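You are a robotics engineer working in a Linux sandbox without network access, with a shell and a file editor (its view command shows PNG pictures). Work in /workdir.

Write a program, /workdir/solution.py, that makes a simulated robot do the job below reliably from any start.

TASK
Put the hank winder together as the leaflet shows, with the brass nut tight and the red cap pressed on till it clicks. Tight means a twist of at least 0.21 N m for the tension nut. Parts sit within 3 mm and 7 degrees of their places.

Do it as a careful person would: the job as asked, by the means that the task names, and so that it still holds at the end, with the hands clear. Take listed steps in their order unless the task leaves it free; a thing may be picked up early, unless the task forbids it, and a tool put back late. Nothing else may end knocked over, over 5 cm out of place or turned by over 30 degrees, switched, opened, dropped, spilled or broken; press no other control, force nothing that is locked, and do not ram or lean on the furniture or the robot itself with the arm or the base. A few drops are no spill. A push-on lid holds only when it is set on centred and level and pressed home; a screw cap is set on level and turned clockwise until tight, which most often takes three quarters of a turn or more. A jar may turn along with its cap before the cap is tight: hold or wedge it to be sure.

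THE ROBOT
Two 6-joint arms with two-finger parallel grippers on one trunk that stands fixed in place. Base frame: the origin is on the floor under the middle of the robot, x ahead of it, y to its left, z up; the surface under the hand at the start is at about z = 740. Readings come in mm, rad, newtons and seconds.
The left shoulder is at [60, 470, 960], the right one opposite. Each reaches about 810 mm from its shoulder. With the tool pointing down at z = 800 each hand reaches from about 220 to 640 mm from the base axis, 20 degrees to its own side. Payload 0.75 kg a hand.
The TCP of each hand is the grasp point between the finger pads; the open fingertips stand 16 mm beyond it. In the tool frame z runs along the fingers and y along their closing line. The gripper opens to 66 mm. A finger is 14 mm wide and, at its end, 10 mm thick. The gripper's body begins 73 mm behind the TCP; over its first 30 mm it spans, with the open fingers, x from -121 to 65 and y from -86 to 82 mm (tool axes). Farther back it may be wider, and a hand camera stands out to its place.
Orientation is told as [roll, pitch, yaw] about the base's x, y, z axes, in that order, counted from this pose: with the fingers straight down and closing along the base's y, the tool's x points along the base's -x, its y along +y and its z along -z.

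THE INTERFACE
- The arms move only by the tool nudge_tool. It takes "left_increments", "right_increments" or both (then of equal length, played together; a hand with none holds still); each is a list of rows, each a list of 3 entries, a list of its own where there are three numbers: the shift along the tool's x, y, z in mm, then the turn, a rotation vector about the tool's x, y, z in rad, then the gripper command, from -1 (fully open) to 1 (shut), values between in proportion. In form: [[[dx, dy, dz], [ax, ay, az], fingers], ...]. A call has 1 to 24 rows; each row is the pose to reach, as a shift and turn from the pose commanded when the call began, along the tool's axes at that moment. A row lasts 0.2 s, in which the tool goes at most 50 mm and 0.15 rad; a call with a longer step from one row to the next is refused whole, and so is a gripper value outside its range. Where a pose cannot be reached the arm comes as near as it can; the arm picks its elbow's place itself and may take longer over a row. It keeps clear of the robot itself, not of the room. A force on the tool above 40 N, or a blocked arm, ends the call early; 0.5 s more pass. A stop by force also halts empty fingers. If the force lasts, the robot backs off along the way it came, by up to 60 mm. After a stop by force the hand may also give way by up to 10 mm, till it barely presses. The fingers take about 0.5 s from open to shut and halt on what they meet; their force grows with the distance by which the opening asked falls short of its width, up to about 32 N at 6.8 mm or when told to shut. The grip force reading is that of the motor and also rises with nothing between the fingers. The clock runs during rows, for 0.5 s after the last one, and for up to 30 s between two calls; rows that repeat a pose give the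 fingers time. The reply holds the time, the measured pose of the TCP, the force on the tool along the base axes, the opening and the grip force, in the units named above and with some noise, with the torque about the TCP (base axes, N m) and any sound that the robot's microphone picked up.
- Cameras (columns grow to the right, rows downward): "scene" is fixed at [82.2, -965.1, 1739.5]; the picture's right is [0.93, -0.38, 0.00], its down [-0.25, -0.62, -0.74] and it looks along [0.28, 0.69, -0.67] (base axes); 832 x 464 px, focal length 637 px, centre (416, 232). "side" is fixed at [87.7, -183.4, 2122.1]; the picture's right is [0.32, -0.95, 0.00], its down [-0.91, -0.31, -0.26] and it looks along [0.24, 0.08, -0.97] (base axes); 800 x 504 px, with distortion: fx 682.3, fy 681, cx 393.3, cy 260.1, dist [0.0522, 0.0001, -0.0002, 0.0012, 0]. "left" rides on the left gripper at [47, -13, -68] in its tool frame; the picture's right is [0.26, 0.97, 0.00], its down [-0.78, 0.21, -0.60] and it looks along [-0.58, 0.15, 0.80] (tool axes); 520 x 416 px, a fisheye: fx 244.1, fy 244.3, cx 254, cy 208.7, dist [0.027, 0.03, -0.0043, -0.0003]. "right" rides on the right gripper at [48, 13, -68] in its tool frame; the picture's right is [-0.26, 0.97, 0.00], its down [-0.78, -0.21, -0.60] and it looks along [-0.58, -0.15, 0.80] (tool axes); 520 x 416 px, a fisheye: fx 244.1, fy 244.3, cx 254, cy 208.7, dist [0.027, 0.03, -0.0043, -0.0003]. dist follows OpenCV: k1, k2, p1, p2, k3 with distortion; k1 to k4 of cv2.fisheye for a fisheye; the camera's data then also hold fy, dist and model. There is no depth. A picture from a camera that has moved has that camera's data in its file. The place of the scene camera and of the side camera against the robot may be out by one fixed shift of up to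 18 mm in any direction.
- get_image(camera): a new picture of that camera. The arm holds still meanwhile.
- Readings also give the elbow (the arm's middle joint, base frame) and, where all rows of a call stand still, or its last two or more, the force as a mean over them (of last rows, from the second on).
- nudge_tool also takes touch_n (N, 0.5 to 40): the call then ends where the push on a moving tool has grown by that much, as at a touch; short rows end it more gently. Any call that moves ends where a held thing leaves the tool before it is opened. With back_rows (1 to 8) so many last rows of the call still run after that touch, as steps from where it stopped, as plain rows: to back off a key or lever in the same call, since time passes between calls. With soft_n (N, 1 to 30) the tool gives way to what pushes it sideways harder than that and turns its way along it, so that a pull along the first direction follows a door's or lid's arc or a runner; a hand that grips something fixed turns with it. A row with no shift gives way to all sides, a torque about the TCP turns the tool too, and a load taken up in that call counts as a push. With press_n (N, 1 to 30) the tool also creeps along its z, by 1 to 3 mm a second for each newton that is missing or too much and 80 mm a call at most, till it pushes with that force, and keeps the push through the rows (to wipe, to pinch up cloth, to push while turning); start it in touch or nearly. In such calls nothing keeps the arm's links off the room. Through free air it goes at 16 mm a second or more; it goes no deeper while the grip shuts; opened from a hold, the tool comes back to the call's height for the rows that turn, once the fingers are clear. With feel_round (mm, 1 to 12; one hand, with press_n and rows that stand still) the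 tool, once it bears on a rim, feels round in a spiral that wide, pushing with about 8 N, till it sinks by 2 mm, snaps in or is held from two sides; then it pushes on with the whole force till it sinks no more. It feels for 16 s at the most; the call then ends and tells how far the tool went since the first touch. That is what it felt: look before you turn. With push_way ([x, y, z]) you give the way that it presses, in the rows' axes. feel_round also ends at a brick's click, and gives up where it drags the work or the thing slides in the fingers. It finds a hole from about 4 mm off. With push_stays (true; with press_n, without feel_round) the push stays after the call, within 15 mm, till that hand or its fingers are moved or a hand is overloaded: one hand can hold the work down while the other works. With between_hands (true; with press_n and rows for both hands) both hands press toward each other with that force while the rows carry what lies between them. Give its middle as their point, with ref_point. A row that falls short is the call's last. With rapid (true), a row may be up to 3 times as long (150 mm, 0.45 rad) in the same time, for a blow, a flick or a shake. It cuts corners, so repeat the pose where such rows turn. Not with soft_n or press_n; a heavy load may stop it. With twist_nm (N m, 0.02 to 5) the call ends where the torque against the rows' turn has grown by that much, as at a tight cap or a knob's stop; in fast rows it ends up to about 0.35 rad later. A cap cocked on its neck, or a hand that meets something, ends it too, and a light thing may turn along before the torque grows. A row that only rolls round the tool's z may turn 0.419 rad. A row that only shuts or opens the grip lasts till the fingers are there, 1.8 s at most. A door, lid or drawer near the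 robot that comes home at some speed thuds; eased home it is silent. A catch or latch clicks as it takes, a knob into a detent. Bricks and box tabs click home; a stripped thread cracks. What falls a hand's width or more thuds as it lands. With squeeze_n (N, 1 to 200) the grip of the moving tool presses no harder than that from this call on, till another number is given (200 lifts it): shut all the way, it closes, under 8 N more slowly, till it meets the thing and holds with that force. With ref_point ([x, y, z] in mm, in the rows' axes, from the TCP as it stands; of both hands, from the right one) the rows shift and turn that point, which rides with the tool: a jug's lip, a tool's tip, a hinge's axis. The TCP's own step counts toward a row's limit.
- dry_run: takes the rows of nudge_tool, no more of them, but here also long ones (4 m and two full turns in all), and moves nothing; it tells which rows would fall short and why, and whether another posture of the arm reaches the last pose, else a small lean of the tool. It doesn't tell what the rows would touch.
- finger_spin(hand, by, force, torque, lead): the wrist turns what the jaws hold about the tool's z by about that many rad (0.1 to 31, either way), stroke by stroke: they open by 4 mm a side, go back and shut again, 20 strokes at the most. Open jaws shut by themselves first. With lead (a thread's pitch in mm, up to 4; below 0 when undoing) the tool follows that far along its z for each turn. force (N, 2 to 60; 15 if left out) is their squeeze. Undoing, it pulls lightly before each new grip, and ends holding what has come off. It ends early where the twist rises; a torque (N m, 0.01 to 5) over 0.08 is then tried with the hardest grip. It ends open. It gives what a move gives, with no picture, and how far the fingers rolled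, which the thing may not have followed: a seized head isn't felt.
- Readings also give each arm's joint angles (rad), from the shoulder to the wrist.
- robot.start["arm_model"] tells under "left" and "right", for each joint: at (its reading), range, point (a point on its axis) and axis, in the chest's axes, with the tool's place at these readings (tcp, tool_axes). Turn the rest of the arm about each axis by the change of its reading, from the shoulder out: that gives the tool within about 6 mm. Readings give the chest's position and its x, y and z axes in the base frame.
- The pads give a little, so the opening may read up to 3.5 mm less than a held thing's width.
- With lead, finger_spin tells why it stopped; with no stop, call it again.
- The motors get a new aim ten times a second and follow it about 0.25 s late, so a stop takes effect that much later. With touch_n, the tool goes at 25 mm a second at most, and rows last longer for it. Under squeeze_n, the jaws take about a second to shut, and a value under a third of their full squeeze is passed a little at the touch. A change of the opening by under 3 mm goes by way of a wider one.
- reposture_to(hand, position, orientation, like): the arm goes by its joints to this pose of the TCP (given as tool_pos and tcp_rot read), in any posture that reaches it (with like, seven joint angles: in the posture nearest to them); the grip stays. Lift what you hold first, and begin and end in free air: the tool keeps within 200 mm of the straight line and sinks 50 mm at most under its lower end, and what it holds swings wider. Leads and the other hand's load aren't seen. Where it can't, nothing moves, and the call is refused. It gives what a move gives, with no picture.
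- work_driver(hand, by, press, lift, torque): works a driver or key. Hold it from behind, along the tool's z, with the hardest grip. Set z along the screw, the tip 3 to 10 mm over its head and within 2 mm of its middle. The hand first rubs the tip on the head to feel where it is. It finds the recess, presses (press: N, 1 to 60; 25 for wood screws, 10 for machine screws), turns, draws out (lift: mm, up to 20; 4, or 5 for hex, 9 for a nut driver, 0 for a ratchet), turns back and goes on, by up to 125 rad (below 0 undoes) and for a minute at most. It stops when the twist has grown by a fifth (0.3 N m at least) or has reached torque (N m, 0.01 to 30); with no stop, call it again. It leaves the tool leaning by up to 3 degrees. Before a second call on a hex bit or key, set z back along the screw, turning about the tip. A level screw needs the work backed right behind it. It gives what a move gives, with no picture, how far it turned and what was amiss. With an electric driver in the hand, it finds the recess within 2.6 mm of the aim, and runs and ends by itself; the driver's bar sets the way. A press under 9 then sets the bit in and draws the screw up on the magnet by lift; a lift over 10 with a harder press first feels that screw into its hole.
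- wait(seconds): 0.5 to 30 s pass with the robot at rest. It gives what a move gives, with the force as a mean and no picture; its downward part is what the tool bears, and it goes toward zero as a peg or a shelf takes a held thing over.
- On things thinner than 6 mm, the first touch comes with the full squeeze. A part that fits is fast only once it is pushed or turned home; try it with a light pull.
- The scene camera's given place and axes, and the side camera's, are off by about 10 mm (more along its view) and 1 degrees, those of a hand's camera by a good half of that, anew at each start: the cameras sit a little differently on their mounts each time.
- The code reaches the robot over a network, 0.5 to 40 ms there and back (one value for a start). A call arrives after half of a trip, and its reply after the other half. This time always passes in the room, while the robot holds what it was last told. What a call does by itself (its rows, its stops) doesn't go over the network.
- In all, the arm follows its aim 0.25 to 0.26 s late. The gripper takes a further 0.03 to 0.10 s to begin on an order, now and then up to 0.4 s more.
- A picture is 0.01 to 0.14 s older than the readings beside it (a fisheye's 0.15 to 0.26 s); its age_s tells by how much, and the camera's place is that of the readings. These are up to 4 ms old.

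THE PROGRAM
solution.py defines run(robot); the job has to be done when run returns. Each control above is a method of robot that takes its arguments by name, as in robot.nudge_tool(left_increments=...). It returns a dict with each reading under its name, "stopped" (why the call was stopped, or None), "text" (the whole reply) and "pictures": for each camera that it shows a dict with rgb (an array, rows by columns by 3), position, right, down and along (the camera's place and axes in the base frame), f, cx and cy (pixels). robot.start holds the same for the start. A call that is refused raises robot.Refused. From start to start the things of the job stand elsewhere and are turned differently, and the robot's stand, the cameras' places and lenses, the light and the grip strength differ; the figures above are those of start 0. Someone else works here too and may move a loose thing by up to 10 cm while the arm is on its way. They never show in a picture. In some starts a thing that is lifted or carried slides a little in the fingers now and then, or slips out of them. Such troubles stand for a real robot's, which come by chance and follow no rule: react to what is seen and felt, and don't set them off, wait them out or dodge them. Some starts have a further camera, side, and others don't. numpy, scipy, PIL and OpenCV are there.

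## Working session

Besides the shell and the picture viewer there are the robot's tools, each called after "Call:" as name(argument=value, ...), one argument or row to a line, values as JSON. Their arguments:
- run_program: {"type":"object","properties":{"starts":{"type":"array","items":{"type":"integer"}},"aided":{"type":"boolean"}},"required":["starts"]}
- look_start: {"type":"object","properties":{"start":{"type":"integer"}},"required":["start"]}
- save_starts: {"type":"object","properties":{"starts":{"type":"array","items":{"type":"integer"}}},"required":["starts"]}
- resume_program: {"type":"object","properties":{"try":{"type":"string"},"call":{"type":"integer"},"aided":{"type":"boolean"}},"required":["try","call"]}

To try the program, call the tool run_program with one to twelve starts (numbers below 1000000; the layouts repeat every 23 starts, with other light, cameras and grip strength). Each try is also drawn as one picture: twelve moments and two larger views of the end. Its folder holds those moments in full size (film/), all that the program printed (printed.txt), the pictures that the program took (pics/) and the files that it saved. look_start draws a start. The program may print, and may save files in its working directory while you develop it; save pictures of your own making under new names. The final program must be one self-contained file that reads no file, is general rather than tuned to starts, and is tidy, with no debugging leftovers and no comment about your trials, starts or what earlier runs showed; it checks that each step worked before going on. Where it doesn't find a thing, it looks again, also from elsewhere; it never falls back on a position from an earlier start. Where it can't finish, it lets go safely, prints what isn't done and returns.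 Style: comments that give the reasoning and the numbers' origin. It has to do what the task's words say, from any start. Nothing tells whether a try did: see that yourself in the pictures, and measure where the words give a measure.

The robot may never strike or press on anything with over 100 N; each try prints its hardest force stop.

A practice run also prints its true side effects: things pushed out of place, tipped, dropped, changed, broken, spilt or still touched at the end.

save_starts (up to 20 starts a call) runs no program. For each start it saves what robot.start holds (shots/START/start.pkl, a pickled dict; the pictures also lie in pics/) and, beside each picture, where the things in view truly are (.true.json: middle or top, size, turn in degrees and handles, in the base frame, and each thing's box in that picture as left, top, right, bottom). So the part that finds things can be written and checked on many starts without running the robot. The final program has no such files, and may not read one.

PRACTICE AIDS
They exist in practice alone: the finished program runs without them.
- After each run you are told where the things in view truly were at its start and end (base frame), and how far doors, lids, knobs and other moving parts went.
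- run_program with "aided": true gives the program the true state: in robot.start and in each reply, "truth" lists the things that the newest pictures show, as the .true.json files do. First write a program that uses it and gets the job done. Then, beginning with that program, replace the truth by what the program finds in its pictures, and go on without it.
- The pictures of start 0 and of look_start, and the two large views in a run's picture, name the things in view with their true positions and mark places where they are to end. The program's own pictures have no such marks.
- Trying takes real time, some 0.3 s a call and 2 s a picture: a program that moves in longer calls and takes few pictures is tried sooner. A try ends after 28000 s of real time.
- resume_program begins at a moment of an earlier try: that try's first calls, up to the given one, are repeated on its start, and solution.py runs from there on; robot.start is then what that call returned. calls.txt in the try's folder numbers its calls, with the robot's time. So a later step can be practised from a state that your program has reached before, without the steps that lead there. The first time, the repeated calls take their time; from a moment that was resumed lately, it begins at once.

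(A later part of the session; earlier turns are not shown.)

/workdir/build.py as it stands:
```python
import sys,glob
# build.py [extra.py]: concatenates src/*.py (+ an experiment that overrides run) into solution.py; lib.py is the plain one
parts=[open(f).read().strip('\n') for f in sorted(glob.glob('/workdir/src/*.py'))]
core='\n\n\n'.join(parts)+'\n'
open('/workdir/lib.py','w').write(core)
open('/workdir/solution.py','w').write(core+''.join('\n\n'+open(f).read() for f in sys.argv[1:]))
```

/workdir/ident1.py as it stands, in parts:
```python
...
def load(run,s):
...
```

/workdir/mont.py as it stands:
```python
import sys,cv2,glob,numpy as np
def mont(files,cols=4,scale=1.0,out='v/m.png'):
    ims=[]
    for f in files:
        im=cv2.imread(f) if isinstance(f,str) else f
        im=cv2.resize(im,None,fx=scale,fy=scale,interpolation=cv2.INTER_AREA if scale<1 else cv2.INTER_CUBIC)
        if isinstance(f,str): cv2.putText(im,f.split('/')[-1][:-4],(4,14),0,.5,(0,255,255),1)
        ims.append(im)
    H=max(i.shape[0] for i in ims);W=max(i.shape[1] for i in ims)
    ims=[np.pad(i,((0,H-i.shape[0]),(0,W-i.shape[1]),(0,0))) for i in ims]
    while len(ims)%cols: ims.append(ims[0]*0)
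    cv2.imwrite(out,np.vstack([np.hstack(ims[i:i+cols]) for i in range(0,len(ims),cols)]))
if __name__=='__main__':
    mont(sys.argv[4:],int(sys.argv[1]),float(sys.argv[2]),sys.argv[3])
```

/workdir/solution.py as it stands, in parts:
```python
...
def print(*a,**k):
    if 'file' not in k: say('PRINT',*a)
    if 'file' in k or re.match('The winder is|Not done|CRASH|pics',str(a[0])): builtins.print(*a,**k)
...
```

```bash
cd /workdir; for d in runs/043_*; do echo $d; grep -E 'PRINT|CANTED|MOVE|plate|!|SEEN' $d/say.txt | cut -c1-140; done
```

```text
runs/043_start2021
4 6 plate 0 [   0.     0.     0.   472.6 -264.    -0. ]
8 15 plate 1 [ 464.2   89.3   -0.1  472.6 -264.    -0. ]
84 210 MOVE 19 line guide [563.7 -33.  775. ] tilt 0 r lean 40 z 30 cost 3.4 relay tilt 0
96 230 ! r  9 : the force on the tool passed its limit at 40 N 
96 230 CANTED 3 [-3.9 -5.9  3.5]
100 239 PRINT The line guide: it jams and would take the board along.
105 252 plates [ 476.5   89.4    0.   462.5 -267.5   -0. ]
108 258 MOVE 21 line guide [568.  -32.9 775. ] tilt 0 r lean -40 z 30 cost 3.7 relay tilt 0
137 305 MOVE 24 line guide [351.2  -1.4 775.1] tilt 0 r lean -0 z 30 cost 0.0 final
171 350 SEEN line guide 27 
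175 358 plates [ 475.8   90.2    0.   462.2 -267.6   -0. ]
175 358 PRINT The winder is put together.
176 363 PRINT pics 29 cpu 14 mem 189 fitted 1
runs/043_start5034
4 6 plate 0 [   0.     0.     0.   470.4 -261.    -0. ]
8 16 plate 1 [ 466.7   85.3   -0.1  470.4 -261.    -0. ]
83 206 MOVE 19 line guide [562.9 -32.8 775.1] tilt 0 r lean 40 z 30 cost 3.3 relay tilt 0
95 228 CANTED 1 [-4.7 -5.7  1.7]
96 229 ! r  3 : the force on the tool passed its limit at 40 N 
97 231 ! r  5 : the force on the tool passed its limit at 40 N 
98 232 ! r  5 : the force on the tool passed its limit at 40 N 
101 238 ! r  3 : the force on the tool passed its limit at 40 N 
102 239 PRINT The line guide: it jams and would take the board along.
106 251 plates [ 470.    89.    -0.   461.8 -267.4   -0. ]
112 260 MOVE 22 line guide [556.6 -36.9 775. ] tilt 0 r lean -35 z 30 cost 3.4 relay tilt 0
142 305 MOVE 25 line guide [408.1 -34.4 775. ] tilt 0 r lean -0 z 30 cost 0.0 final
181 354 SEEN line guide 28 
185 362 plates [ 470.2   89.5   -0.   462.3 -267.6   -0. ]
185 362 PRINT The winder is put together.
186 366 PRINT pics 30 cpu 14 mem 188 fitted 1
runs/043_start6000
4 6 plate 0 [   0.     0.     0.   471.8 -271.7   -0. ]
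8 16 plate 1 [ 464.4   80.4   -0.1  471.8 -271.7   -0. ]
82 202 MOVE 19 line guide [562.9 -32.4 775.1] tilt 0 r lean 40 z 30 cost 3.4 relay tilt 0
94 224 CANTED 0 [-3.6 -2.4 19.5]
115 266 MOVE 22 line guide [349.6 -50.3 775. ] tilt 0 r lean -0 z 30 cost 0.0 final
147 308 SEEN line guide 25 
151 316 plates [ 474.2   90.7   -0.   462.9 -266.9   -0. ]
151 316 PRINT The winder is put together.
152 320 PRINT pics 27 cpu 12 mem 219 fitted 1
runs/043_start6001
4 6 plate 0 [   0.     0.     0.   450.3 -260.5   -0. ]
8 16 plate 1 [ 462.4   97.1   -0.   450.3 -260.5   -0. ]
84 211 MOVE 19 line guide [560.6 -30.2 775. ] tilt 0 r lean -40 z 30 cost 3.4 relay tilt 0
96 230 CANTED 3 [-4.7 -4.8  4.3]
97 231 ! r  2 : the force on the tool passed its limit at 40 N 
100 236 PRINT The line guide: it jams and would take the board along.
103 242 plates [ 467.6   89.4   -0.   459.5 -264.8   -0. ]
106 248 MOVE 21 line guide [554.8 -37.  775. ] tilt 0 r lean -35 z 38 cost 3.3 relay tilt 0
139 305 MOVE 24 line guide [345.   16.2 775. ] tilt 0 r lean -0 z 30 cost 0.0 final
179 354 SEEN line guide 27 
183 361 plates [ 467.7   88.4   -0.   459.9 -265.2   -0. ]
183 361 PRINT The winder is put together.
184 366 PRINT pics 29 cpu 14 mem 186 fitted 1
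runs/043_start6004
4 7 plate 0 [   0.     0.     0.   454.3 -257.6    0. ]
8 16 plate 1 [ 465.4   86.4   -0.   454.3 -257.6    0. ]
81 207 MOVE 19 line guide [560.9 -29.6 775. ] tilt 0 r lean -40 z 30 cost 3.4 relay tilt 0
94 230 CANTED 1 [-2.7 -1.9 19. ]
113 262 MOVE 22 line guide [417.6 -33.  775. ] tilt 0 r lean -0 z 30 cost 0.0 final
148 306 SEEN line guide 25 
152 314 plates [ 470.9   93.5    0.   460.4 -264.4    0. ]
152 314 PRINT The winder is put together.
153 318 PRINT pics 27 cpu 12 mem 186 fitted 1
runs/043_start6007
4 6 plate 0 [   0.     0.     0.   458.8 -283.    -0.1]
8 16 plate 1 [ 475.8  100.     0.   458.8 -283.    -0.1]
81 203 MOVE 19 line guide [559.8 -29.4 775. ] tilt 0 r lean 40 z 38 cost 3.5 relay tilt 0
93 221 CANTED 2 [-1.4 -2.1 24.9]
103 237 PRINT The line guide: as it lies in the fingers, it cannot be put there.
130 274 plates [ 468.3   92.7   -0.   460.  -264.1    0. ]
130 274 PRINT The line guide: no way to take hold of it at [437.  37. 719.].
133 279 plates [ 467.9   92.4   -0.   459.5 -264.3    0. ]
149 318 MOVE 32 line guide [410.8  18.4 758.2] tilt 90 r lean -55 z 30 cost 5.3 relay tilt 0
180 380 MOVE 35 line guide [341.9 -55.5 775. ] tilt 0 r lean -0 z 30 cost 0.0 final
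213 424 SEEN line guide 38 
217 432 plates [ 468.6   92.3   -0.   460.3 -264.4    0. ]
217 432 PRINT The winder is put together.
218 436 PRINT pics 40 cpu 19 mem 220 fitted 1
```

```bash
cd /workdir && python build.py && awk 'length>120' solution.py; python -m pyflakes solution.py 2>/dev/null; cp -r src bak/src_044 && cp solution.py bak/solution_044.py && wc -l solution.py
```

```text
2429 solution.py
```

Call:
run_program(
  starts=[6009,6010,6011,6012,6013,6014,6015,6016,6017,6018,6019,6020],
)

```text
start 6009: the program ran to its end; ended at 1495 s after 890 calls; force stops 0; side effects: none; picture: runs/044_start6009/film.png
truly, at the start (base frame, mm): cork drag washer middle [547.0, -62.0, 755.0], turned -98.0 degrees; feed spool middle [686.0, 106.0, 765.0], turned -2.0 degrees; tension cone middle [361.0, 275.0, 748.0], turned -154.0 degrees; line guide middle [610.0, -30.0, 782.0], turned -90.0 degrees; arm bush middle [546.0, 45.0, 763.0], turned -45.0 degrees; winding arm middle [523.0, 125.0, 757.0], turned -169.0 degrees; hank peg middle [579.0, 198.0, 782.0], turned 67.0 degrees; hank peg middle [471.0, 202.0, 782.0], turned 86.0 degrees; tension nut middle [459.0, 55.0, 758.0], turned 154.0 degrees; spindle cap middle [390.0, -89.0, 751.0], turned -3.0 degrees; winder parts board middle [520.0, 95.0, 752.0], turned -90.0 degrees; winder base middle [510.0, -265.0, 787.0], turned -90.0 degrees
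truly, at the end (base frame, mm): cork drag washer middle [509.0, -150.0, 760.0], turned -99.0 degrees; feed spool middle [509.0, -150.0, 786.0], turned -169.0 degrees; tension cone middle [509.0, -150.0, 814.0], turned -147.0 degrees; line guide middle [509.0, -213.0, 787.0], turned -90.0 degrees; arm bush middle [509.0, -330.0, 768.0], turned -78.0 degrees; winding arm middle [510.0, -330.0, 790.0], turned -88.0 degrees; hank peg middle [508.0, -265.0, 816.0], turned 50.0 degrees; hank peg middle [512.0, -395.0, 816.0], turned 21.0 degrees; tension nut middle [509.0, -150.0, 831.0], turned 108.0 degrees; spindle cap middle [510.0, -330.0, 808.0], turned -15.0 degrees; yellow beaded hook middle [427.0, -558.0, 756.0], turned -82.0 degrees; blue beaded hook middle [513.0, -575.0, 756.0], turned -96.0 degrees; yellow rig braid middle [441.0, -663.0, 750.0]; winder base middle [510.0, -265.0, 787.0], turned -90.0 degrees; blue rig braid middle [521.0, -678.0, 750.0]; yellow lead weight middle [446.0, -747.0, 757.0], turned -104.0 degrees
The line guide: not where it was: line guide.
The winder is put together.

start 6010: the program ran to its end; ended at 1388 s after 839 calls; force stops 0; side effects: none; picture: runs/044_start6010/film.png
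truly, at the start (base frame, mm): cork drag washer middle [362.0, -99.0, 746.0], turned -136.0 degrees; feed spool middle [459.0, 263.0, 769.0], turned -100.0 degrees; tension cone middle [619.0, 126.0, 754.0], turned -134.0 degrees; line guide middle [560.0, -30.0, 782.0], turned -90.0 degrees; arm bush middle [314.0, 4.0, 754.0], turned -10.0 degrees; winding arm middle [572.0, 20.0, 757.0], turned -180.0 degrees; hank peg middle [566.0, 261.0, 782.0], turned 149.0 degrees; hank peg middle [298.0, -57.0, 773.0], turned 148.0 degrees; tension nut middle [510.0, 78.0, 758.0], turned -60.0 degrees; spindle cap middle [303.0, 59.0, 749.0], turned -149.0 degrees; winder base middle [460.0, -265.0, 787.0], turned -90.0 degrees; winder parts board middle [470.0, 95.0, 752.0], turned -90.0 degrees
truly, at the end (base frame, mm): cork drag washer middle [460.0, -149.0, 760.0], turned -118.0 degrees; feed spool middle [460.0, -150.0, 786.0], turned 108.0 degrees; tension cone middle [460.0, -150.0, 814.0], turned 59.0 degrees; line guide middle [459.0, -213.0, 787.0], turned -90.0 degrees; arm bush middle [460.0, -330.0, 768.0], turned 16.0 degrees; winding arm middle [460.0, -330.0, 790.0], turned 91.0 degrees; hank peg middle [458.0, -265.0, 816.0], turned 91.0 degrees; hank peg middle [461.0, -396.0, 816.0], turned 103.0 degrees; tension nut middle [460.0, -150.0, 831.0], turned -128.0 degrees; spindle cap middle [460.0, -330.0, 808.0], turned -156.0 degrees; yellow beaded hook middle [377.0, -558.0, 756.0], turned -82.0 degrees; blue beaded hook middle [462.0, -576.0, 756.0], turned -96.0 degrees; yellow rig braid middle [390.0, -663.0, 750.0]; winder base middle [460.0, -265.0, 787.0], turned -90.0 degrees; blue rig braid middle [470.0, -678.0, 750.0]; rig parts board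 middle [470.0, -675.0, 747.0], turned -90.0 degrees
The winding arm: the fingers are held up.
The winder is put together.

start 6011: the program ran to its end; ended at 1243 s after 773 calls; force stops 0; side effects: none; picture: runs/044_start6011/film.png
truly, at the start (base frame, mm): cork drag washer middle [614.0, -80.0, 754.0], turned 45.0 degrees; feed spool middle [657.0, 97.0, 760.0], turned -153.0 degrees; tension cone middle [341.0, 18.0, 757.0], turned -18.0 degrees; line guide middle [560.0, -130.0, 782.0], turned -90.0 degrees; arm bush middle [437.0, -108.0, 763.0], turned 148.0 degrees; winding arm middle [431.0, 79.0, 762.0], turned 101.0 degrees; hank peg middle [336.0, 142.0, 782.0], turned -171.0 degrees; hank peg middle [473.0, -35.0, 782.0], turned -96.0 degrees; tension nut middle [320.0, -75.0, 753.0], turned 8.0 degrees; spindle cap middle [308.0, -33.0, 751.0], turned 92.0 degrees; winder parts board middle [470.0, -5.0, 752.0], turned -90.0 degrees; winder base middle [460.0, -365.0, 787.0], turned -90.0 degrees
truly, at the end (base frame, mm): cork drag washer middle [459.0, -249.0, 760.0], turned -94.0 degrees; feed spool middle [460.0, -250.0, 786.0], turned 69.0 degrees; tension cone middle [460.0, -250.0, 814.0], turned 145.0 degrees; line guide middle [460.0, -313.0, 787.0], turned -90.0 degrees; arm bush middle [460.0, -430.0, 768.0], turned 109.0 degrees; winding arm middle [460.0, -430.0, 790.0], turned 91.0 degrees; hank peg middle [461.0, -495.0, 816.0], turned 135.0 degrees; hank peg middle [459.0, -365.0, 816.0], turned -140.0 degrees; tension nut middle [460.0, -250.0, 831.0], turned 32.0 degrees; spindle cap middle [460.0, -430.0, 808.0], turned 70.0 degrees; yellow beaded hook middle [377.0, -658.0, 756.0],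 turned -82.0 degrees; winder base middle [460.0, -365.0, 787.0], turned -90.0 degrees; blue beaded hook middle [462.0, -676.0, 756.0], turned -96.0 degrees; yellow rig braid middle [390.0, -763.0, 750.0]; red beaded hook middle [559.0, -662.0, 756.0], turned -76.0 degrees
The winder is put together.

start 6012: the program ran to its end; ended at 1504 s after 931 calls; force stops 1, the hardest at 40 N; side effects: none; picture: runs/044_start6012/film.png
truly, at the start (base frame, mm): cork drag washer middle [314.0, 118.0, 751.0], turned 62.0 degrees; feed spool middle [422.0, 364.0, 769.0], turned 101.0 degrees; tension cone middle [694.0, 241.0, 748.0], turned 111.0 degrees; line guide middle [560.0, 70.0, 782.0], turned -90.0 degrees; arm bush middle [517.0, 125.0, 763.0], turned -161.0 degrees; winding arm middle [430.0, 186.0, 762.0], turned 95.0 degrees; hank peg middle [506.0, 380.0, 773.0], turned -113.0 degrees; hank peg middle [592.0, 112.0, 782.0], turned 6.0 degrees; tension nut middle [305.0, 203.0, 755.0], turned 97.0 degrees; spindle cap middle [586.0, 386.0, 751.0], turned 176.0 degrees; winder base middle [460.0, -165.0, 787.0], turned -90.0 degrees; winder parts board middle [470.0, 195.0, 752.0], turned -90.0 degrees
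truly, at the end (base frame, mm): cork drag washer middle [459.0, -49.0, 760.0], turned 33.0 degrees; feed spool middle [460.0, -49.0, 786.0], turned 60.0 degrees; tension cone middle [460.0, -50.0, 814.0], turned -43.0 degrees; line guide middle [460.0, -113.0, 787.0], turned -90.0 degrees; arm bush middle [460.0, -230.0, 768.0], turned 166.0 degrees; winding arm middle [460.0, -230.0, 790.0], turned 90.0 degrees; hank peg middle [459.0, -294.0, 816.0], turned -135.0 degrees; hank peg middle [459.0, -164.0, 816.0], turned -15.0 degrees; tension nut middle [460.0, -50.0, 831.0], turned -88.0 degrees; spindle cap middle [460.0, -230.0, 808.0], turned -14.0 degrees; yellow beaded hook middle [377.0, -458.0, 756.0], turned -82.0 degrees; yellow rig braid middle [391.0, -563.0, 750.0]; blue beaded hook middle [462.0, -475.0, 756.0], turned -96.0 degrees; yellow lead weight middle [396.0, -647.0, 757.0], turned -104.0 degrees; blue rig braid middle [471.0, -578.0, 750.0]; rig parts board middle [470.0, -575.0, 747.0], turned -90.0 degrees
The winder is put together.

start 6013: the program ran to its end; ended at 1107 s after 705 calls; force stops 0; side effects: none; picture: runs/044_start6013/film.png
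truly, at the start (base frame, mm): cork drag washer middle [368.0, 143.0, 755.0], turned -90.0 degrees; feed spool middle [554.0, 113.0, 768.0], turned 104.0 degrees; tension cone middle [504.0, 20.0, 757.0], turned -20.0 degrees; line guide middle [492.0, -92.0, 782.0], turned -91.0 degrees; arm bush middle [388.0, 65.0, 763.0], turned 154.0 degrees; winding arm middle [555.0, -139.0, 754.0], turned -83.0 degrees; hank peg middle [453.0, 42.0, 782.0], turned -35.0 degrees; hank peg middle [306.0, -32.0, 782.0], turned -142.0 degrees; tension nut middle [361.0, 7.0, 758.0], turned 141.0 degrees; spindle cap middle [565.0, 238.0, 749.0], turned -117.0 degrees; winder base middle [410.0, -315.0, 787.0], turned -90.0 degrees; winder parts board middle [405.0, 35.0, 752.0], turned -91.0 degrees; winder leaflet middle [730.0, -43.0, 873.0], turned -81.0 degrees
truly, at the end (base frame, mm): cork drag washer middle [410.0, -200.0, 760.0], turned 149.0 degrees; feed spool middle [410.0, -200.0, 786.0], turned -4.0 degrees; tension cone middle [409.0, -200.0, 814.0], turned 33.0 degrees; line guide middle [410.0, -263.0, 787.0], turned -90.0 degrees; arm bush middle [409.0, -380.0, 768.0], turned 55.0 degrees; winding arm middle [410.0, -380.0, 790.0], turned -89.0 degrees; hank peg middle [410.0, -445.0, 816.0], turned -127.0 degrees; hank peg middle [409.0, -315.0, 816.0], turned -164.0 degrees; tension nut middle [410.0, -200.0, 831.0], turned 54.0 degrees; spindle cap middle [410.0, -380.0, 808.0], turned 159.0 degrees; yellow beaded hook middle [327.0, -608.0, 756.0], turned -82.0 degrees; blue beaded hook middle [412.0, -626.0, 756.0], turned -96.0 degrees; winder base middle [410.0, -315.0, 787.0], turned -90.0 degrees; yellow rig braid middle [340.0, -713.0, 750.0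]; red beaded hook middle [509.0, -612.0, 756.0], turned -76.0 degrees; blue rig braid middle [420.0, -728.0, 750.0]
The winder is put together.

start 6014: the program ran to its end; ended at 1139 s after 696 calls; force stops 0; side effects: none; picture: runs/044_start6014/film.png
truly, at the start (base frame, mm): cork drag washer middle [492.0, -115.0, 755.0], turned 152.0 degrees; feed spool middle [446.0, 137.0, 769.0], turned -131.0 degrees; tension cone middle [349.0, 93.0, 757.0], turned 103.0 degrees; line guide middle [560.0, -130.0, 782.0], turned -90.0 degrees; arm bush middle [339.0, 197.0, 754.0], turned -7.0 degrees; winding arm middle [483.0, -7.0, 765.0], turned -146.0 degrees; hank peg middle [552.0, -220.0, 773.0], turned 143.0 degrees; hank peg middle [616.0, 169.0, 773.0], turned 162.0 degrees; tension nut middle [319.0, -176.0, 751.0], turned -175.0 degrees; spindle cap middle [640.0, -153.0, 749.0], turned 53.0 degrees; winder base middle [460.0, -365.0, 787.0], turned -90.0 degrees; winder parts board middle [470.0, -5.0, 752.0], turned -90.0 degrees; winder leaflet middle [777.0, -88.0, 873.0], turned -93.0 degrees
truly, at the end (base frame, mm): cork drag washer middle [460.0, -249.0, 760.0], turned 169.0 degrees; feed spool middle [459.0, -250.0, 786.0], turned 53.0 degrees; tension cone middle [460.0, -250.0, 814.0], turned -170.0 degrees; line guide middle [460.0, -313.0, 787.0], turned -91.0 degrees; arm bush middle [460.0, -430.0, 768.0], turned -78.0 degrees; winding arm middle [460.0, -430.0, 790.0], turned -90.0 degrees; hank peg middle [461.0, -365.0, 816.0], turned 138.0 degrees; hank peg middle [460.0, -495.0, 816.0], turned 95.0 degrees; tension nut middle [460.0, -250.0, 831.0], turned 144.0 degrees; spindle cap middle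 [460.0, -430.0, 808.0], turned 170.0 degrees; yellow beaded hook middle [377.0, -658.0, 756.0], turned -82.0 degrees; winder base middle [460.0, -365.0, 787.0], turned -90.0 degrees; blue beaded hook middle [462.0, -676.0, 756.0], turned -96.0 degrees; yellow rig braid middle [390.0, -763.0, 750.0]; red beaded hook middle [559.0, -662.0, 756.0], turned -76.0 degrees
The spool: not where it was: spool.
The winder is put together.

start 6015: the program ran to its end; ended at 1222 s after 745 calls; force stops 0; side effects: none; picture: runs/044_start6015/film.png
truly, at the start (base frame, mm): cork drag washer middle [423.0, -17.0, 755.0], turned -105.0 degrees; feed spool middle [615.0, 253.0, 769.0], turned -25.0 degrees; tension cone middle [559.0, -121.0, 748.0], turned 15.0 degrees; line guide middle [585.0, -28.0, 782.0], turned -87.0 degrees; arm bush middle [585.0, 79.0, 763.0], turned -153.0 degrees; winding arm middle [303.0, -27.0, 748.0], turned -91.0 degrees; hank peg middle [387.0, 241.0, 782.0], turned -166.0 degrees; hank peg middle [497.0, -11.0, 782.0], turned -79.0 degrees; tension nut middle [415.0, 80.0, 758.0], turned 103.0 degrees; spindle cap middle [311.0, 227.0, 749.0], turned -61.0 degrees; winder base middle [460.0, -265.0, 787.0], turned -90.0 degrees; winder parts board middle [490.0, 93.0, 752.0], turned -87.0 degrees
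truly, at the end (base frame, mm): cork drag washer middle [460.0, -150.0, 760.0], turned 107.0 degrees; feed spool middle [460.0, -150.0, 786.0], turned 134.0 degrees; tension cone middle [460.0, -150.0, 814.0], turned 169.0 degrees; line guide middle [459.0, -213.0, 787.0], turned -90.0 degrees; arm bush middle [459.0, -330.0, 768.0], turned 165.0 degrees; winding arm middle [460.0, -330.0, 790.0], turned -91.0 degrees; hank peg middle [458.0, -394.0, 816.0], turned 131.0 degrees; hank peg middle [461.0, -265.0, 816.0], turned -134.0 degrees; tension nut middle [460.0, -150.0, 831.0], turned 62.0 degrees; spindle cap middle [460.0, -330.0, 808.0], turned -112.0 degrees; yellow beaded hook middle [377.0, -558.0, 756.0], turned -82.0 degrees; blue beaded hook middle [462.0, -576.0, 756.0], turned -96.0 degrees; yellow rig braid middle [390.0, -663.0, 750.0]; winder base middle [460.0, -265.0, 787.0], turned -90.0 degrees; blue rig braid middle [470.0, -678.0, 750.0]; rig parts board middle [470.0, -675.0, 747.0], turned -90.0 degrees
The winder is put together.

start 6016: the program ran to its end; ended at 1288 s after 775 calls; force stops 0; side effects: none; picture: runs/044_start6016/film.png
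truly, at the start (base frame, mm): cork drag washer middle [471.0, 259.0, 755.0], turned -159.0 degrees; feed spool middle [583.0, 245.0, 769.0], turned 40.0 degrees; tension cone middle [367.0, 89.0, 757.0], turned -107.0 degrees; line guide middle [560.0, -30.0, 782.0], turned -90.0 degrees; arm bush middle [297.0, 188.0, 753.0], turned 90.0 degrees; winding arm middle [488.0, 88.0, 762.0], turned 72.0 degrees; hank peg middle [650.0, 172.0, 773.0], turned 176.0 degrees; hank peg middle [645.0, 121.0, 773.0], turned -131.0 degrees; tension nut middle [349.0, -40.0, 758.0], turned 91.0 degrees; spindle cap middle [367.0, 29.0, 758.0], turned 112.0 degrees; winder base middle [460.0, -265.0, 787.0], turned -90.0 degrees; winder parts board middle [470.0, 95.0, 752.0], turned -90.0 degrees
truly, at the end (base frame, mm): cork drag washer middle [460.0, -150.0, 760.0], turned 156.0 degrees; feed spool middle [460.0, -150.0, 786.0], turned -114.0 degrees; tension cone middle [460.0, -150.0, 814.0], turned -78.0 degrees; line guide middle [459.0, -213.0, 787.0], turned 90.0 degrees; arm bush middle [460.0, -329.0, 768.0], turned 94.0 degrees; winding arm middle [459.0, -330.0, 790.0], turned 89.0 degrees; hank peg middle [458.0, -394.0, 816.0], turned 98.0 degrees; hank peg middle [460.0, -265.0, 816.0], turned 72.0 degrees; tension nut middle [459.0, -150.0, 831.0], turned 54.0 degrees; spindle cap middle [460.0, -330.0, 808.0], turned 75.0 degrees; yellow beaded hook middle [377.0, -558.0, 756.0], turned -82.0 degrees; blue beaded hook middle [463.0, -575.0, 756.0], turned -96.0 degrees; yellow rig braid middle [391.0, -663.0, 750.0]; winder base middle [460.0, -265.0, 787.0], turned -90.0 degrees; blue rig braid middle [471.0, -678.0, 750.0]; rig parts board middle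 [470.0, -675.0, 747.0], turned -90.0 degrees
The red cap: not where it was: red cap.
The winder is put together.

start 6017: the program ran to its end; ended at 2455 s after 1462 calls; force stops 4, the hardest at 40 N; side effects: none; picture: runs/044_start6017/film.png
truly, at the start (base frame, mm): cork drag washer middle [470.0, 165.0, 755.0], turned -33.0 degrees; feed spool middle [338.0, 352.0, 769.0], turned -98.0 degrees; tension cone middle [607.0, 146.0, 757.0], turned -96.0 degrees; line guide middle [560.0, 70.0, 782.0], turned -90.0 degrees; arm bush middle [303.0, 241.0, 754.0], turned -131.0 degrees; winding arm middle [551.0, 313.0, 764.0], turned -20.0 degrees; hank peg middle [373.0, 234.0, 782.0], turned -60.0 degrees; hank peg middle [625.0, 214.0, 773.0], turned 25.0 degrees; tension nut middle [322.0, 3.0, 749.0], turned -32.0 degrees; spindle cap middle [291.0, 143.0, 749.0], turned -103.0 degrees; winder base middle [460.0, -165.0, 787.0], turned -90.0 degrees; winder parts board middle [470.0, 195.0, 752.0], turned -90.0 degrees
truly, at the end (base frame, mm): cork drag washer middle [459.0, -49.0, 760.0], turned -132.0 degrees; feed spool middle [459.0, -50.0, 786.0], turned -156.0 degrees; tension cone middle [460.0, -49.0, 814.0], turned 58.0 degrees; line guide middle [459.0, -113.0, 787.0], turned -89.0 degrees; arm bush middle [459.0, -230.0, 768.0], turned 148.0 degrees; winding arm middle [459.0, -230.0, 790.0], turned -91.0 degrees; hank peg middle [458.0, -295.0, 816.0], turned -70.0 degrees; hank peg middle [460.0, -165.0, 816.0], turned 16.0 degrees; tension nut middle [459.0, -49.0, 831.0], turned -61.0 degrees; spindle cap middle [460.0, -229.0, 808.0], turned 58.0 degrees; yellow beaded hook middle [377.0, -458.0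, 756.0], turned -82.0 degrees; yellow rig braid middle [390.0, -563.0, 750.0]; blue beaded hook middle [462.0, -476.0, 756.0], turned -96.0 degrees; yellow lead weight middle [396.0, -647.0, 757.0], turned -104.0 degrees; blue rig braid middle [470.0, -578.0, 750.0]; rig parts board middle [470.0, -575.0, 747.0], turned -90.0 degrees
The spool: it is not between the fingers.
The spool: it is not between the fingers.
The winder is put together.

start 6018: the program ran to its end; ended at 1193 s after 715 calls; force stops 0; side effects: none; picture: runs/044_start6018/film.png
truly, at the start (base frame, mm): cork drag washer middle [502.0, -153.0, 746.0], turned -49.0 degrees; feed spool middle [566.0, 204.0, 760.0], turned 40.0 degrees; tension cone middle [345.0, 198.0, 757.0], turned 98.0 degrees; line guide middle [483.0, -76.0, 782.0], turned -90.0 degrees; arm bush middle [341.0, -53.0, 763.0], turned 6.0 degrees; winding arm middle [432.0, 113.0, 761.0], turned 71.0 degrees; hank peg middle [338.0, 111.0, 782.0], turned -92.0 degrees; hank peg middle [285.0, -111.0, 782.0], turned -166.0 degrees; tension nut middle [619.0, -113.0, 749.0], turned 48.0 degrees; spindle cap middle [510.0, 50.0, 758.0], turned 169.0 degrees; winder parts board middle [392.0, 48.0, 752.0], turned -90.0 degrees; winder base middle [410.0, -315.0, 787.0], turned -90.0 degrees
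truly, at the end (base frame, mm): cork drag washer middle [408.0, -201.0, 760.0], turned -85.0 degrees; feed spool middle [408.0, -201.0, 786.0], turned 138.0 degrees; tension cone middle [408.0, -201.0, 814.0], turned -69.0 degrees; line guide middle [408.0, -264.0, 787.0], turned -90.0 degrees; arm bush middle [409.0, -381.0, 768.0], turned -41.0 degrees; winding arm middle [409.0, -381.0, 790.0], turned 91.0 degrees; hank peg middle [410.0, -447.0, 816.0], turned -99.0 degrees; hank peg middle [408.0, -316.0, 816.0], turned 168.0 degrees; tension nut middle [408.0, -201.0, 831.0], turned 65.0 degrees; spindle cap middle [409.0, -381.0, 808.0], turned 125.0 degrees; yellow beaded hook middle [327.0, -608.0, 756.0], turned -82.0 degrees; blue beaded hook middle [412.0, -626.0, 756.0], turned -96.0 degrees; winder base middle [409.0, -316.0, 787.0], turned -90.0 degrees; yellow rig braid middle [340.0, -713.0, 750.0]; red beaded hook middle [509.0, -612.0, 756.0], turned -76.0 degrees; blue rig braid middle [420.0, -728.0, 750.0]
The spool: it is not between the fingers.
The winder is put together.

start 6019: the program ran to its end; ended at 1327 s after 790 calls; force stops 0; side effects: none; picture: runs/044_start6019/film.png
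truly, at the start (base frame, mm): cork drag washer middle [391.0, -135.0, 754.0], turned 39.0 degrees; feed spool middle [629.0, 194.0, 769.0], turned 134.0 degrees; tension cone middle [349.0, 205.0, 748.0], turned -85.0 degrees; line guide middle [616.0, -91.0, 782.0], turned -91.0 degrees; arm bush middle [399.0, 69.0, 763.0], turned -55.0 degrees; winding arm middle [575.0, -3.0, 757.0], turned -86.0 degrees; hank peg middle [402.0, 247.0, 773.0], turned 58.0 degrees; hank peg middle [342.0, 5.0, 773.0], turned -34.0 degrees; tension nut middle [651.0, -133.0, 758.0], turned -173.0 degrees; spindle cap middle [487.0, 201.0, 758.0], turned -59.0 degrees; winder base middle [510.0, -315.0, 787.0], turned -90.0 degrees; winder parts board middle [529.0, 36.0, 752.0], turned -91.0 degrees
truly, at the end (base frame, mm): cork drag washer middle [510.0, -201.0, 760.0], turned -19.0 degrees; feed spool middle [510.0, -200.0, 786.0], turned -103.0 degrees; tension cone middle [510.0, -200.0, 814.0], turned 80.0 degrees; line guide middle [510.0, -263.0, 787.0], turned -90.0 degrees; arm bush middle [510.0, -380.0, 768.0], turned -88.0 degrees; winding arm middle [510.0, -380.0, 790.0], turned -90.0 degrees; hank peg middle [510.0, -316.0, 816.0], turned 73.0 degrees; hank peg middle [510.0, -446.0, 816.0], turned -93.0 degrees; tension nut middle [510.0, -200.0, 831.0], turned -128.0 degrees; spindle cap middle [510.0, -380.0, 808.0], turned -155.0 degrees; yellow beaded hook middle [427.0, -608.0, 756.0], turned -82.0 degrees; blue beaded hook middle [512.0, -626.0, 756.0], turned -96.0 degrees; winder base middle [510.0, -315.0, 787.0], turned -90.0 degrees; yellow rig braid middle [440.0, -713.0, 750.0]; blue rig braid middle [520.0, -728.0, 750.0]; rig parts board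 middle [520.0, -725.0, 747.0], turned -90.0 degrees
The winder is put together.

start 6020: the program ran to its end; ended at 1364 s after 856 calls; force stops 0; side effects: none; picture: runs/044_start6020/film.png
truly, at the start (base frame, mm): cork drag washer middle [517.0, -48.0, 746.0], turned -131.0 degrees; feed spool middle [530.0, 329.0, 766.0], turned -116.0 degrees; tension cone middle [474.0, 59.0, 757.0], turned 95.0 degrees; line guide middle [510.0, 20.0, 782.0], turned -90.0 degrees; arm bush middle [636.0, 252.0, 754.0], turned 146.0 degrees; winding arm middle [426.0, 275.0, 761.0], turned -98.0 degrees; hank peg middle [363.0, 266.0, 782.0], turned 4.0 degrees; hank peg middle [274.0, 159.0, 773.0], turned 55.0 degrees; tension nut middle [313.0, 306.0, 758.0], turned -163.0 degrees; spindle cap middle [379.0, 66.0, 758.0], turned -93.0 degrees; winder parts board middle [420.0, 145.0, 752.0], turned -90.0 degrees; winder base middle [410.0, -215.0, 787.0], turned -90.0 degrees
truly, at the end (base frame, mm): cork drag washer middle [409.0, -100.0, 760.0], turned -138.0 degrees; feed spool middle [410.0, -100.0, 786.0], turned -108.0 degrees; tension cone middle [409.0, -100.0, 814.0], turned -38.0 degrees; line guide middle [410.0, -162.0, 787.0], turned -90.0 degrees; arm bush middle [410.0, -280.0, 768.0], turned 80.0 degrees; winding arm middle [410.0, -280.0, 790.0], turned -89.0 degrees; hank peg middle [411.0, -345.0, 816.0], turned -92.0 degrees; hank peg middle [408.0, -215.0, 816.0], turned 89.0 degrees; tension nut middle [410.0, -100.0, 831.0], turned 144.0 degrees; spindle cap middle [410.0, -280.0, 808.0], turned -103.0 degrees; yellow beaded hook middle [327.0, -508.0, 756.0], turned -82.0 degrees; blue beaded hook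 middle [412.0, -526.0, 756.0], turned -96.0 degrees; yellow rig braid middle [340.0, -613.0, 750.0]; blue rig braid middle [420.0, -628.0, 750.0]; rig parts board middle [420.0, -625.0, 747.0], turned -90.0 degrees; red beaded hook middle [509.0, -512.0, 756.0], turned -76.0 degrees
The winder is put together.
```

```bash
cd /workdir; cmp solution.py bak/solution_044.py && echo same; cmp solution.py runs/044_start6017/solution.py && echo same_as_run; cat runs/044_start6017/printed.txt; ls runs/044_start6017/pics/*.png | wc -l; cat > t74.py <<'E'
import glob,json,sys,numpy as np
run=sys.argv[1]; T={int(l.split()[0]):l.split()[1] for l in open(f'runs/{run}/calls.txt') if l[0].isdigit()}
o=[]
for f in sorted(glob.glob(f'runs/{run}/pics/*.json'),key=lambda f:int(f.split('/')[-1].split('_')[0])):
    n=int(f.split('/')[-1].split('_')[0])
    if n==0 or 'true' in f: continue
    d=json.load(open(f)); o.append(f"{n}{f.split('_')[-1][0]}:{','.join('%.0f'%x for x in d['position'])}")
print(' '.join(o[19:]))
E
python t74.py 044_start6017
```

```text
same
same_as_run
The spool: it is not between the fingers.
The spool: it is not between the fingers.
The winder is put together.
115
102l:427,193,866 116l:326,83,855 127l:324,83,869 134r:315,3,865 146r:419,-87,942 202r:418,-86,840 207r:418,-86,878 214l:331,292,892 231r:360,-110,1106 235l:357,298,941 239l:462,355,931 243l:437,180,988 246l:278,167,958 252l:376,284,908 267r:358,-109,1107 271l:350,339,941 276l:463,372,936 280l:387,311,914 283l:389,314,913 299l:385,-16,872 310l:384,-19,904 316r:315,-34,884 330r:408,-59,956 354r:410,-59,863 359r:412,-58,917 365l:535,168,848 377l:300,-56,828 388l:301,-60,848 393r:309,-149,857 404r:420,-87,939 423r:421,-84,892 428r:423,-84,928 431r:287,-40,865 445r:418,-86,946 456r:419,-86,917 461r:421,-87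,958 466r:512,-57,956 622r:491,-12,953 627r:512,-59,952 809r:493,-15,956 814r:512,-57,957 1004r:490,-11,953 1010l:479,52,894 1024l:265,-60,844 1037l:264,-64,894 1042r:310,-122,913 1057r:450,-164,908 1074r:449,-163,866 1079r:448,-161,933 1083r:356,-110,1115 1087r:512,-56,956 1136r:512,-58,944 1141l:257,240,873 1155l:317,21,857 1166l:317,19,878 1172r:310,-43,880 1184r:414,-242,928 1204r:416,-244,849 1209r:416,-244,889 1214l:496,321,877 1228l:325,73,856 1239l:324,76,875 1245r:356,-22,868 1257r:447,-286,915 1275r:449,-286,865 1280r:451,-285,905 1285r:357,-111,1115 1290l:278,133,874 1303l:288,-34,807 1313l:290,-39,826 1319l:392,115,822 1334l:349,-33,863 1345l:350,-36,880 1351r:313,-65,868 1363r:417,-252,923 1383r:415,-253,926 1387l:555,232,889 1402l:337,35,848 1417l:335,38,897 1421r:339,-14,910 1436r:415,-155,928 1449r:416,-154,888 1454r:417,-154,960 1458l:321,257,914 1473l:341,26,855 1486l:343,23,912 1490r:337,-13,911 1505r:413,-303,927 1520r:413,-301,888 1525r:414,-302,961 1528r:413,-189,998 1532r:517,-250,984
```

View /workdir/runs/044_start6017/film.png

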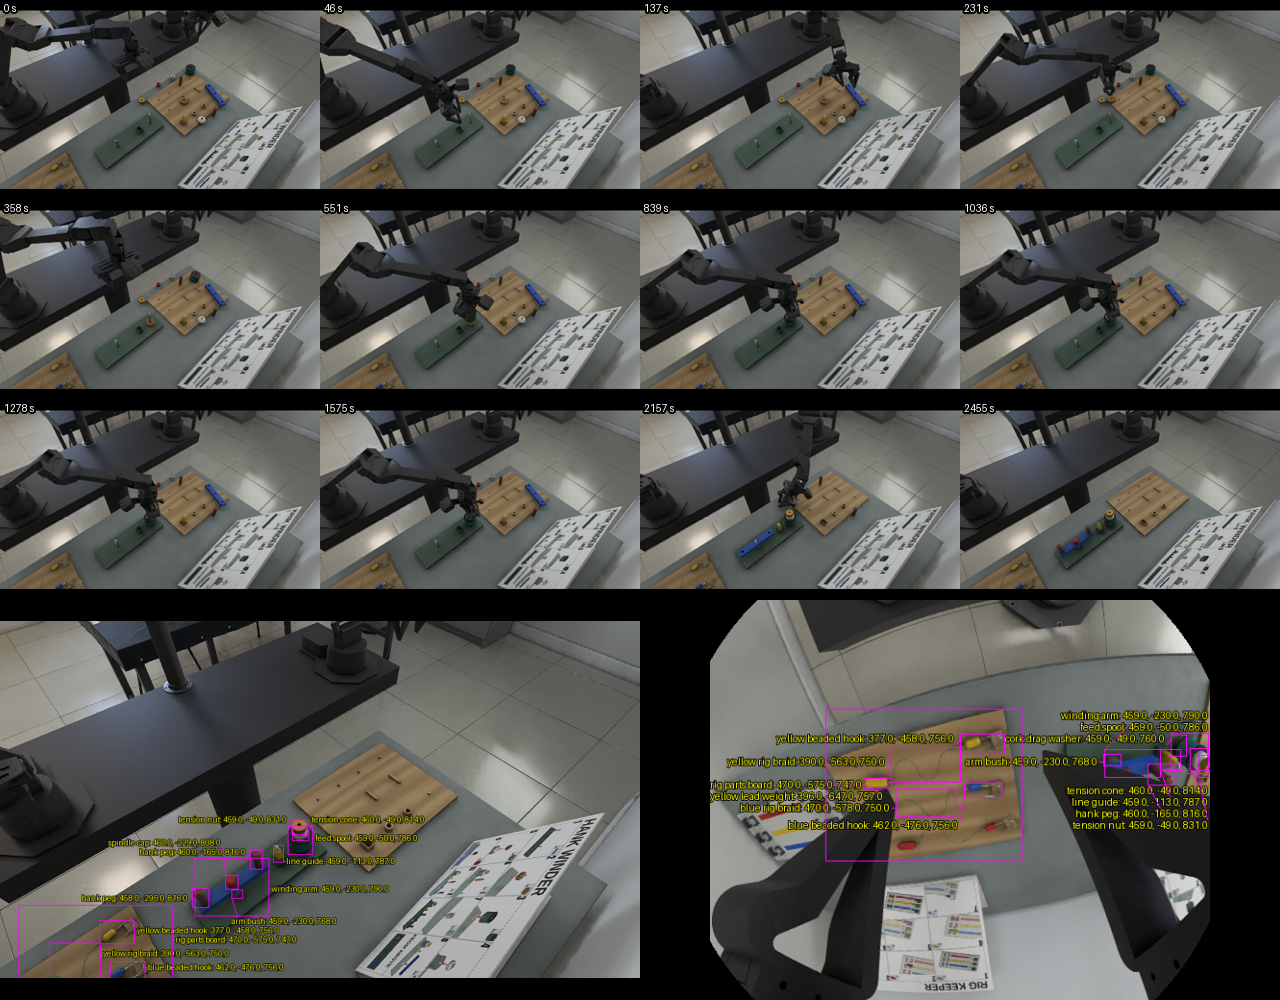

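```bash
cd /workdir && python - <<'E'
L=[l.split() for l in open('runs/044_start6017/calls.txt') if l[0].isdigit()]
import numpy as np
t=[float(l[1]) for l in L]; k=[l[3] for l in L]
g=[i for i in range(len(L)) if k[i]=='get_image']
import glob
N=sorted(int(f.split('/')[-1].split('_')[0]) for f in glob.glob('runs/044_start6017/pics/*.png') if '/000_' not in f)
idx=dict(zip(N,g))
for a,b in((466,622),(627,809),(814,1004),(1087,1136)):
    print(a,b,' '.join('%.1f'%(t[i]-t[i-1]) for i in range(idx[a]+1,idx[b])))
E
p=runs/044_start6017/pics; python mont.py 4 0.75 v/m.png $p/456_right.png $p/466_right.png $p/622_right.png $p/627_right.png $p/814_right.png $p/1004_right.png $p/1087_right.png $p/1136_right.png; grep -h screw runs/042_*/say.txt runs/03[24]_*/say.txt | cut -c1-200 | awk '{print length, $0}' | sort -n | tail -8
```

```text
466 622 1.8 1.5 1.6 1.5 1.0 0.9 0.8 0.9 1.0 0.9 1.0 0.9 2.1 4.2 2.4 3.3 1.2 5.7 1.1 3.4 0.9 1.0 0.9 1.0 2.1 4.5 1.6 3.3 1.0 0.9 1.9 3.9 1.5 3.5 1.0 1.0 0.9 1.0 0.9 0.9 2.0 3.7 1.6 1.0 3.3 1.0 1.9 3.8 1.5 3.4 0.9 2.0 3.8 1.5 3.6 1.1 3.8 1.1 3.3 1.2 3.7 1.2 3.3 1.1 3.9 1.5 3.4 0.9 1.0 1.9 3.8 1.6 3.3 1.0 1.9 3.8 1.5 3.5 0.9 0.9 1.0 0.9 1.0 1.9 3.8 1.5 3.4 0.9 0.9 1.0 0.9 1.0 0.9 2.1 3.8 1.6 1.0 0.9 3.3 1.0 0.9 0.9 1.1 0.9 2.4 3.9 1.2 1.0 3.3 1.0 1.9 4.0 1.5 1.0 3.3 1.1 3.8 1.6 3.3 0.9 1.1 0.9 2.0 3.7 1.6 3.3 1.0 0.9 0.9 1.0 0.9 2.0 3.7 1.6 1.0 3.3 0.9 1.0 0.9 1.0 0.9 1.0 2.1 3.7 1.2 1.1 2.8 1.7 1.1
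627 809 2.4 2.3 1.6 0.9 0.9 1.0 0.9 1.0 0.9 2.2 6.1 2.0 3.3 1.0 0.9 1.0 0.9 1.0 2.1 3.7 1.2 3.3 1.0 0.9 1.0 1.9 3.8 1.2 3.3 1.0 0.9 1.0 0.9 1.0 0.9 2.0 2.0 2.0 0.9 1.8 0.9 1.0 0.9 1.0 0.9 1.0 1.8 0.8 0.7 0.7 0.8 0.7 0.8 0.7 0.7 0.8 0.7 1.8 0.7 1.0 0.9 2.0 4.1 1.6 0.9 3.3 1.0 0.9 1.0 0.9 1.0 0.9 1.9 3.8 1.5 3.4 0.9 1.0 0.9 1.0 0.9 1.1 1.8 3.8 1.2 3.5 1.1 3.9 1.5 3.4 1.1 3.7 1.6 3.3 1.0 1.9 3.2 1.8 0.9 0.9 1.8 1.5 1.0 0.9 1.3 0.8 0.7 0.8 0.7 0.7 0.8 0.7 0.8 0.8 0.7 1.2 0.7 1.0 1.9 3.7 1.2 3.4 1.0 0.9 0.9 1.0 0.9 1.0 1.9 3.8 1.5 3.6 0.9 1.9 3.8 1.6 3.4 1.2 3.7 1.6 1.0 3.3 0.9 1.0 0.9 1.1 1.1 2.0 3.7 1.6 0.9 3.5 2.0 3.8 1.2 0.9 3.4 1.0 0.9 2.0 3.7 2.4 3.3 1.0 0.9 1.0 1.0 1.0 0.9 1.9 3.9 1.6 1.2 2.5 1.4 1.0
814 1004 1.6 2.2 1.6 2.0 1.7 1.0 0.9 1.0 0.9 2.2 3.7 2.0 3.4 1.0 0.9 1.0 0.9 0.9 1.0 2.1 5.0 1.1 3.4 1.0 0.9 1.0 0.9 1.0 2.3 2.4 1.8 1.3 0.9 1.0 1.5 1.0 0.9 0.9 1.0 0.9 1.0 1.8 0.8 0.7 0.7 0.8 0.7 0.9 0.7 0.7 0.8 0.7 2.0 0.9 0.8 0.9 1.0 0.9 1.0 0.9 1.0 2.1 3.4 1.8 0.9 1.6 1.3 1.0 0.9 1.0 1.3 0.7 0.8 0.7 0.8 0.7 0.7 0.8 0.7 0.8 0.7 1.5 1.0 0.8 1.0 0.9 1.0 0.9 0.9 1.0 1.9 3.8 1.5 1.0 3.3 1.1 3.9 1.1 3.3 1.3 3.7 1.6 3.3 1.0 1.0 2.1 3.8 1.5 3.4 0.9 2.0 3.9 1.9 3.6 0.9 1.0 1.9 3.8 1.5 1.0 3.4 0.9 1.8 3.7 1.6 0.9 1.0 3.3 0.9 1.2 1.0 0.9 1.9 3.8 1.5 1.0 3.3 1.1 0.9 1.9 3.8 1.1 3.4 0.9 1.1 0.9 1.0 1.9 4.1 1.6 3.3 1.0 0.9 2.0 4.1 1.6 3.4 0.9 1.0 1.9 3.8 1.1 0.9 3.6 0.9 1.0 0.9 0.9 2.0 3.7 1.6 3.4 1.0 0.9 1.0 0.9 1.0 1.5 1.9 3.8 1.5 1.2 2.5 1.8 1.1
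1087 1136 1.6 1.6 1.5 1.6 0.9 1.0 0.8 1.1 5.1 1.1 3.4 1.2 6.1 1.2 3.3 0.9 1.0 2.1 7.5 1.1 3.5 0.9 1.9 2.5 1.6 1.5 1.6 0.9 1.0 0.9 1.3 1.0 0.9 1.4 0.7 0.7 0.8 0.7 0.8 0.7 0.7 0.8 0.8 1.2 2.3 1.8 1.0
193 377 633 screw True [7, 7, 8, 8, 7, 7, 12, 12, 5, 5, 9, 9, 7, 7, 'T', 13, 12, 13, 13, 14, 11, 18, 15, 13, 14, 22, 16, 16, 13, 21, 19, 15, 15, 18, 28, 26, 21, 37, 42, 51, 56, '=0.41 w 30.6 30.3']
198 468 809 screw True [-1, -1, 4, 4, 14, 14, 0, 0, 8, 8, 15, 15, 4, 4, 8, 8, 'T', 21, 43, 35, 33, 19, 29, 29, 26, 20, 12, 22, 5, 27, 28, 30, 35, 38, 38, 40, 28, 38, 40, 39, 42, 41, '=0.40 w 30.8 30.1']
199 435 742 screw True [9, 9, 11, 11, 11, 11, 12, 12, 8, 8, 8, 8, 11, 11, 23, 'T', 18, 20, 24, 30, 34, 31, 33, 31, 33, 31, 35, 33, 34, 41, 39, 38, 33, 38, 30, 31, 37, 38, 37, 43, 39, '=0.39 w 30.8 30.0']
200 429 691 screw True [5, 5, 5, 5, 9, 9, 10, 10, 10, 10, -1, -1, 16, 16, 'T', 27, 30, 29, 28, 30, 31, 19, 31, 31, 34, 32, 32, 23, 29, 18, 25, 16, 15, 21, 19, 20, 25, 18, 30, 14, 14, 24, 29, 22, 30, '=0.2
200 442 735 screw True [7, 7, 12, 12, 11, 11, 5, 5, 7, 7, 7, 7, 4, 4, 11, 11, 'T', 22, 22, 20, 22, 28, 25, 28, 26, 28, 23, 33, 26, 30, 26, 32, 25, 26, 29, 25, 30, 27, 27, 22, 29, 22, 23, 20, 21, 19, 15, '
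200 446 753 screw True [7, 7, 7, 7, 1, 1, 12, 12, 6, 6, 4, 4, 13, 13, 11, 11, 'T', 11, 23, 22, 31, 28, 22, 19, 23, 20, 15, 18, 20, 17, 16, 13, 13, 27, 31, 32, 34, 28, 27, 27, 28, 32, 29, 29, 31, 35, 30, '
200 478 846 screw True [3, 3, 4, 4, 8, 8, 14, 14, 8, 8, -4, -4, 4, 4, 'T', 6, 8, 10, 4, 7, 2, 3, 8, 9, 5, '=0.05 w 30.8 30.8', 8, 8, 8, 8, 12, 12, 11, 11, 15, 15, 10, 10, 13, 13, 16, 16, 9, 9, 'T', 21, 40
200 506 860 screw True [2, 2, 8, 8, 5, 5, 9, 9, 4, 4, 5, 5, 2, 2, 1, 1, 12, 12, 11, 11, 6, 6, 3, 3, 9, 9, 5, 5, 16, 16, 'T', 34, 35, 30, 38, 30, 30, 24, 30, 25, 24, 23, 23, 19, 21, 18, 19, 20, 12, 13, 9, 
```

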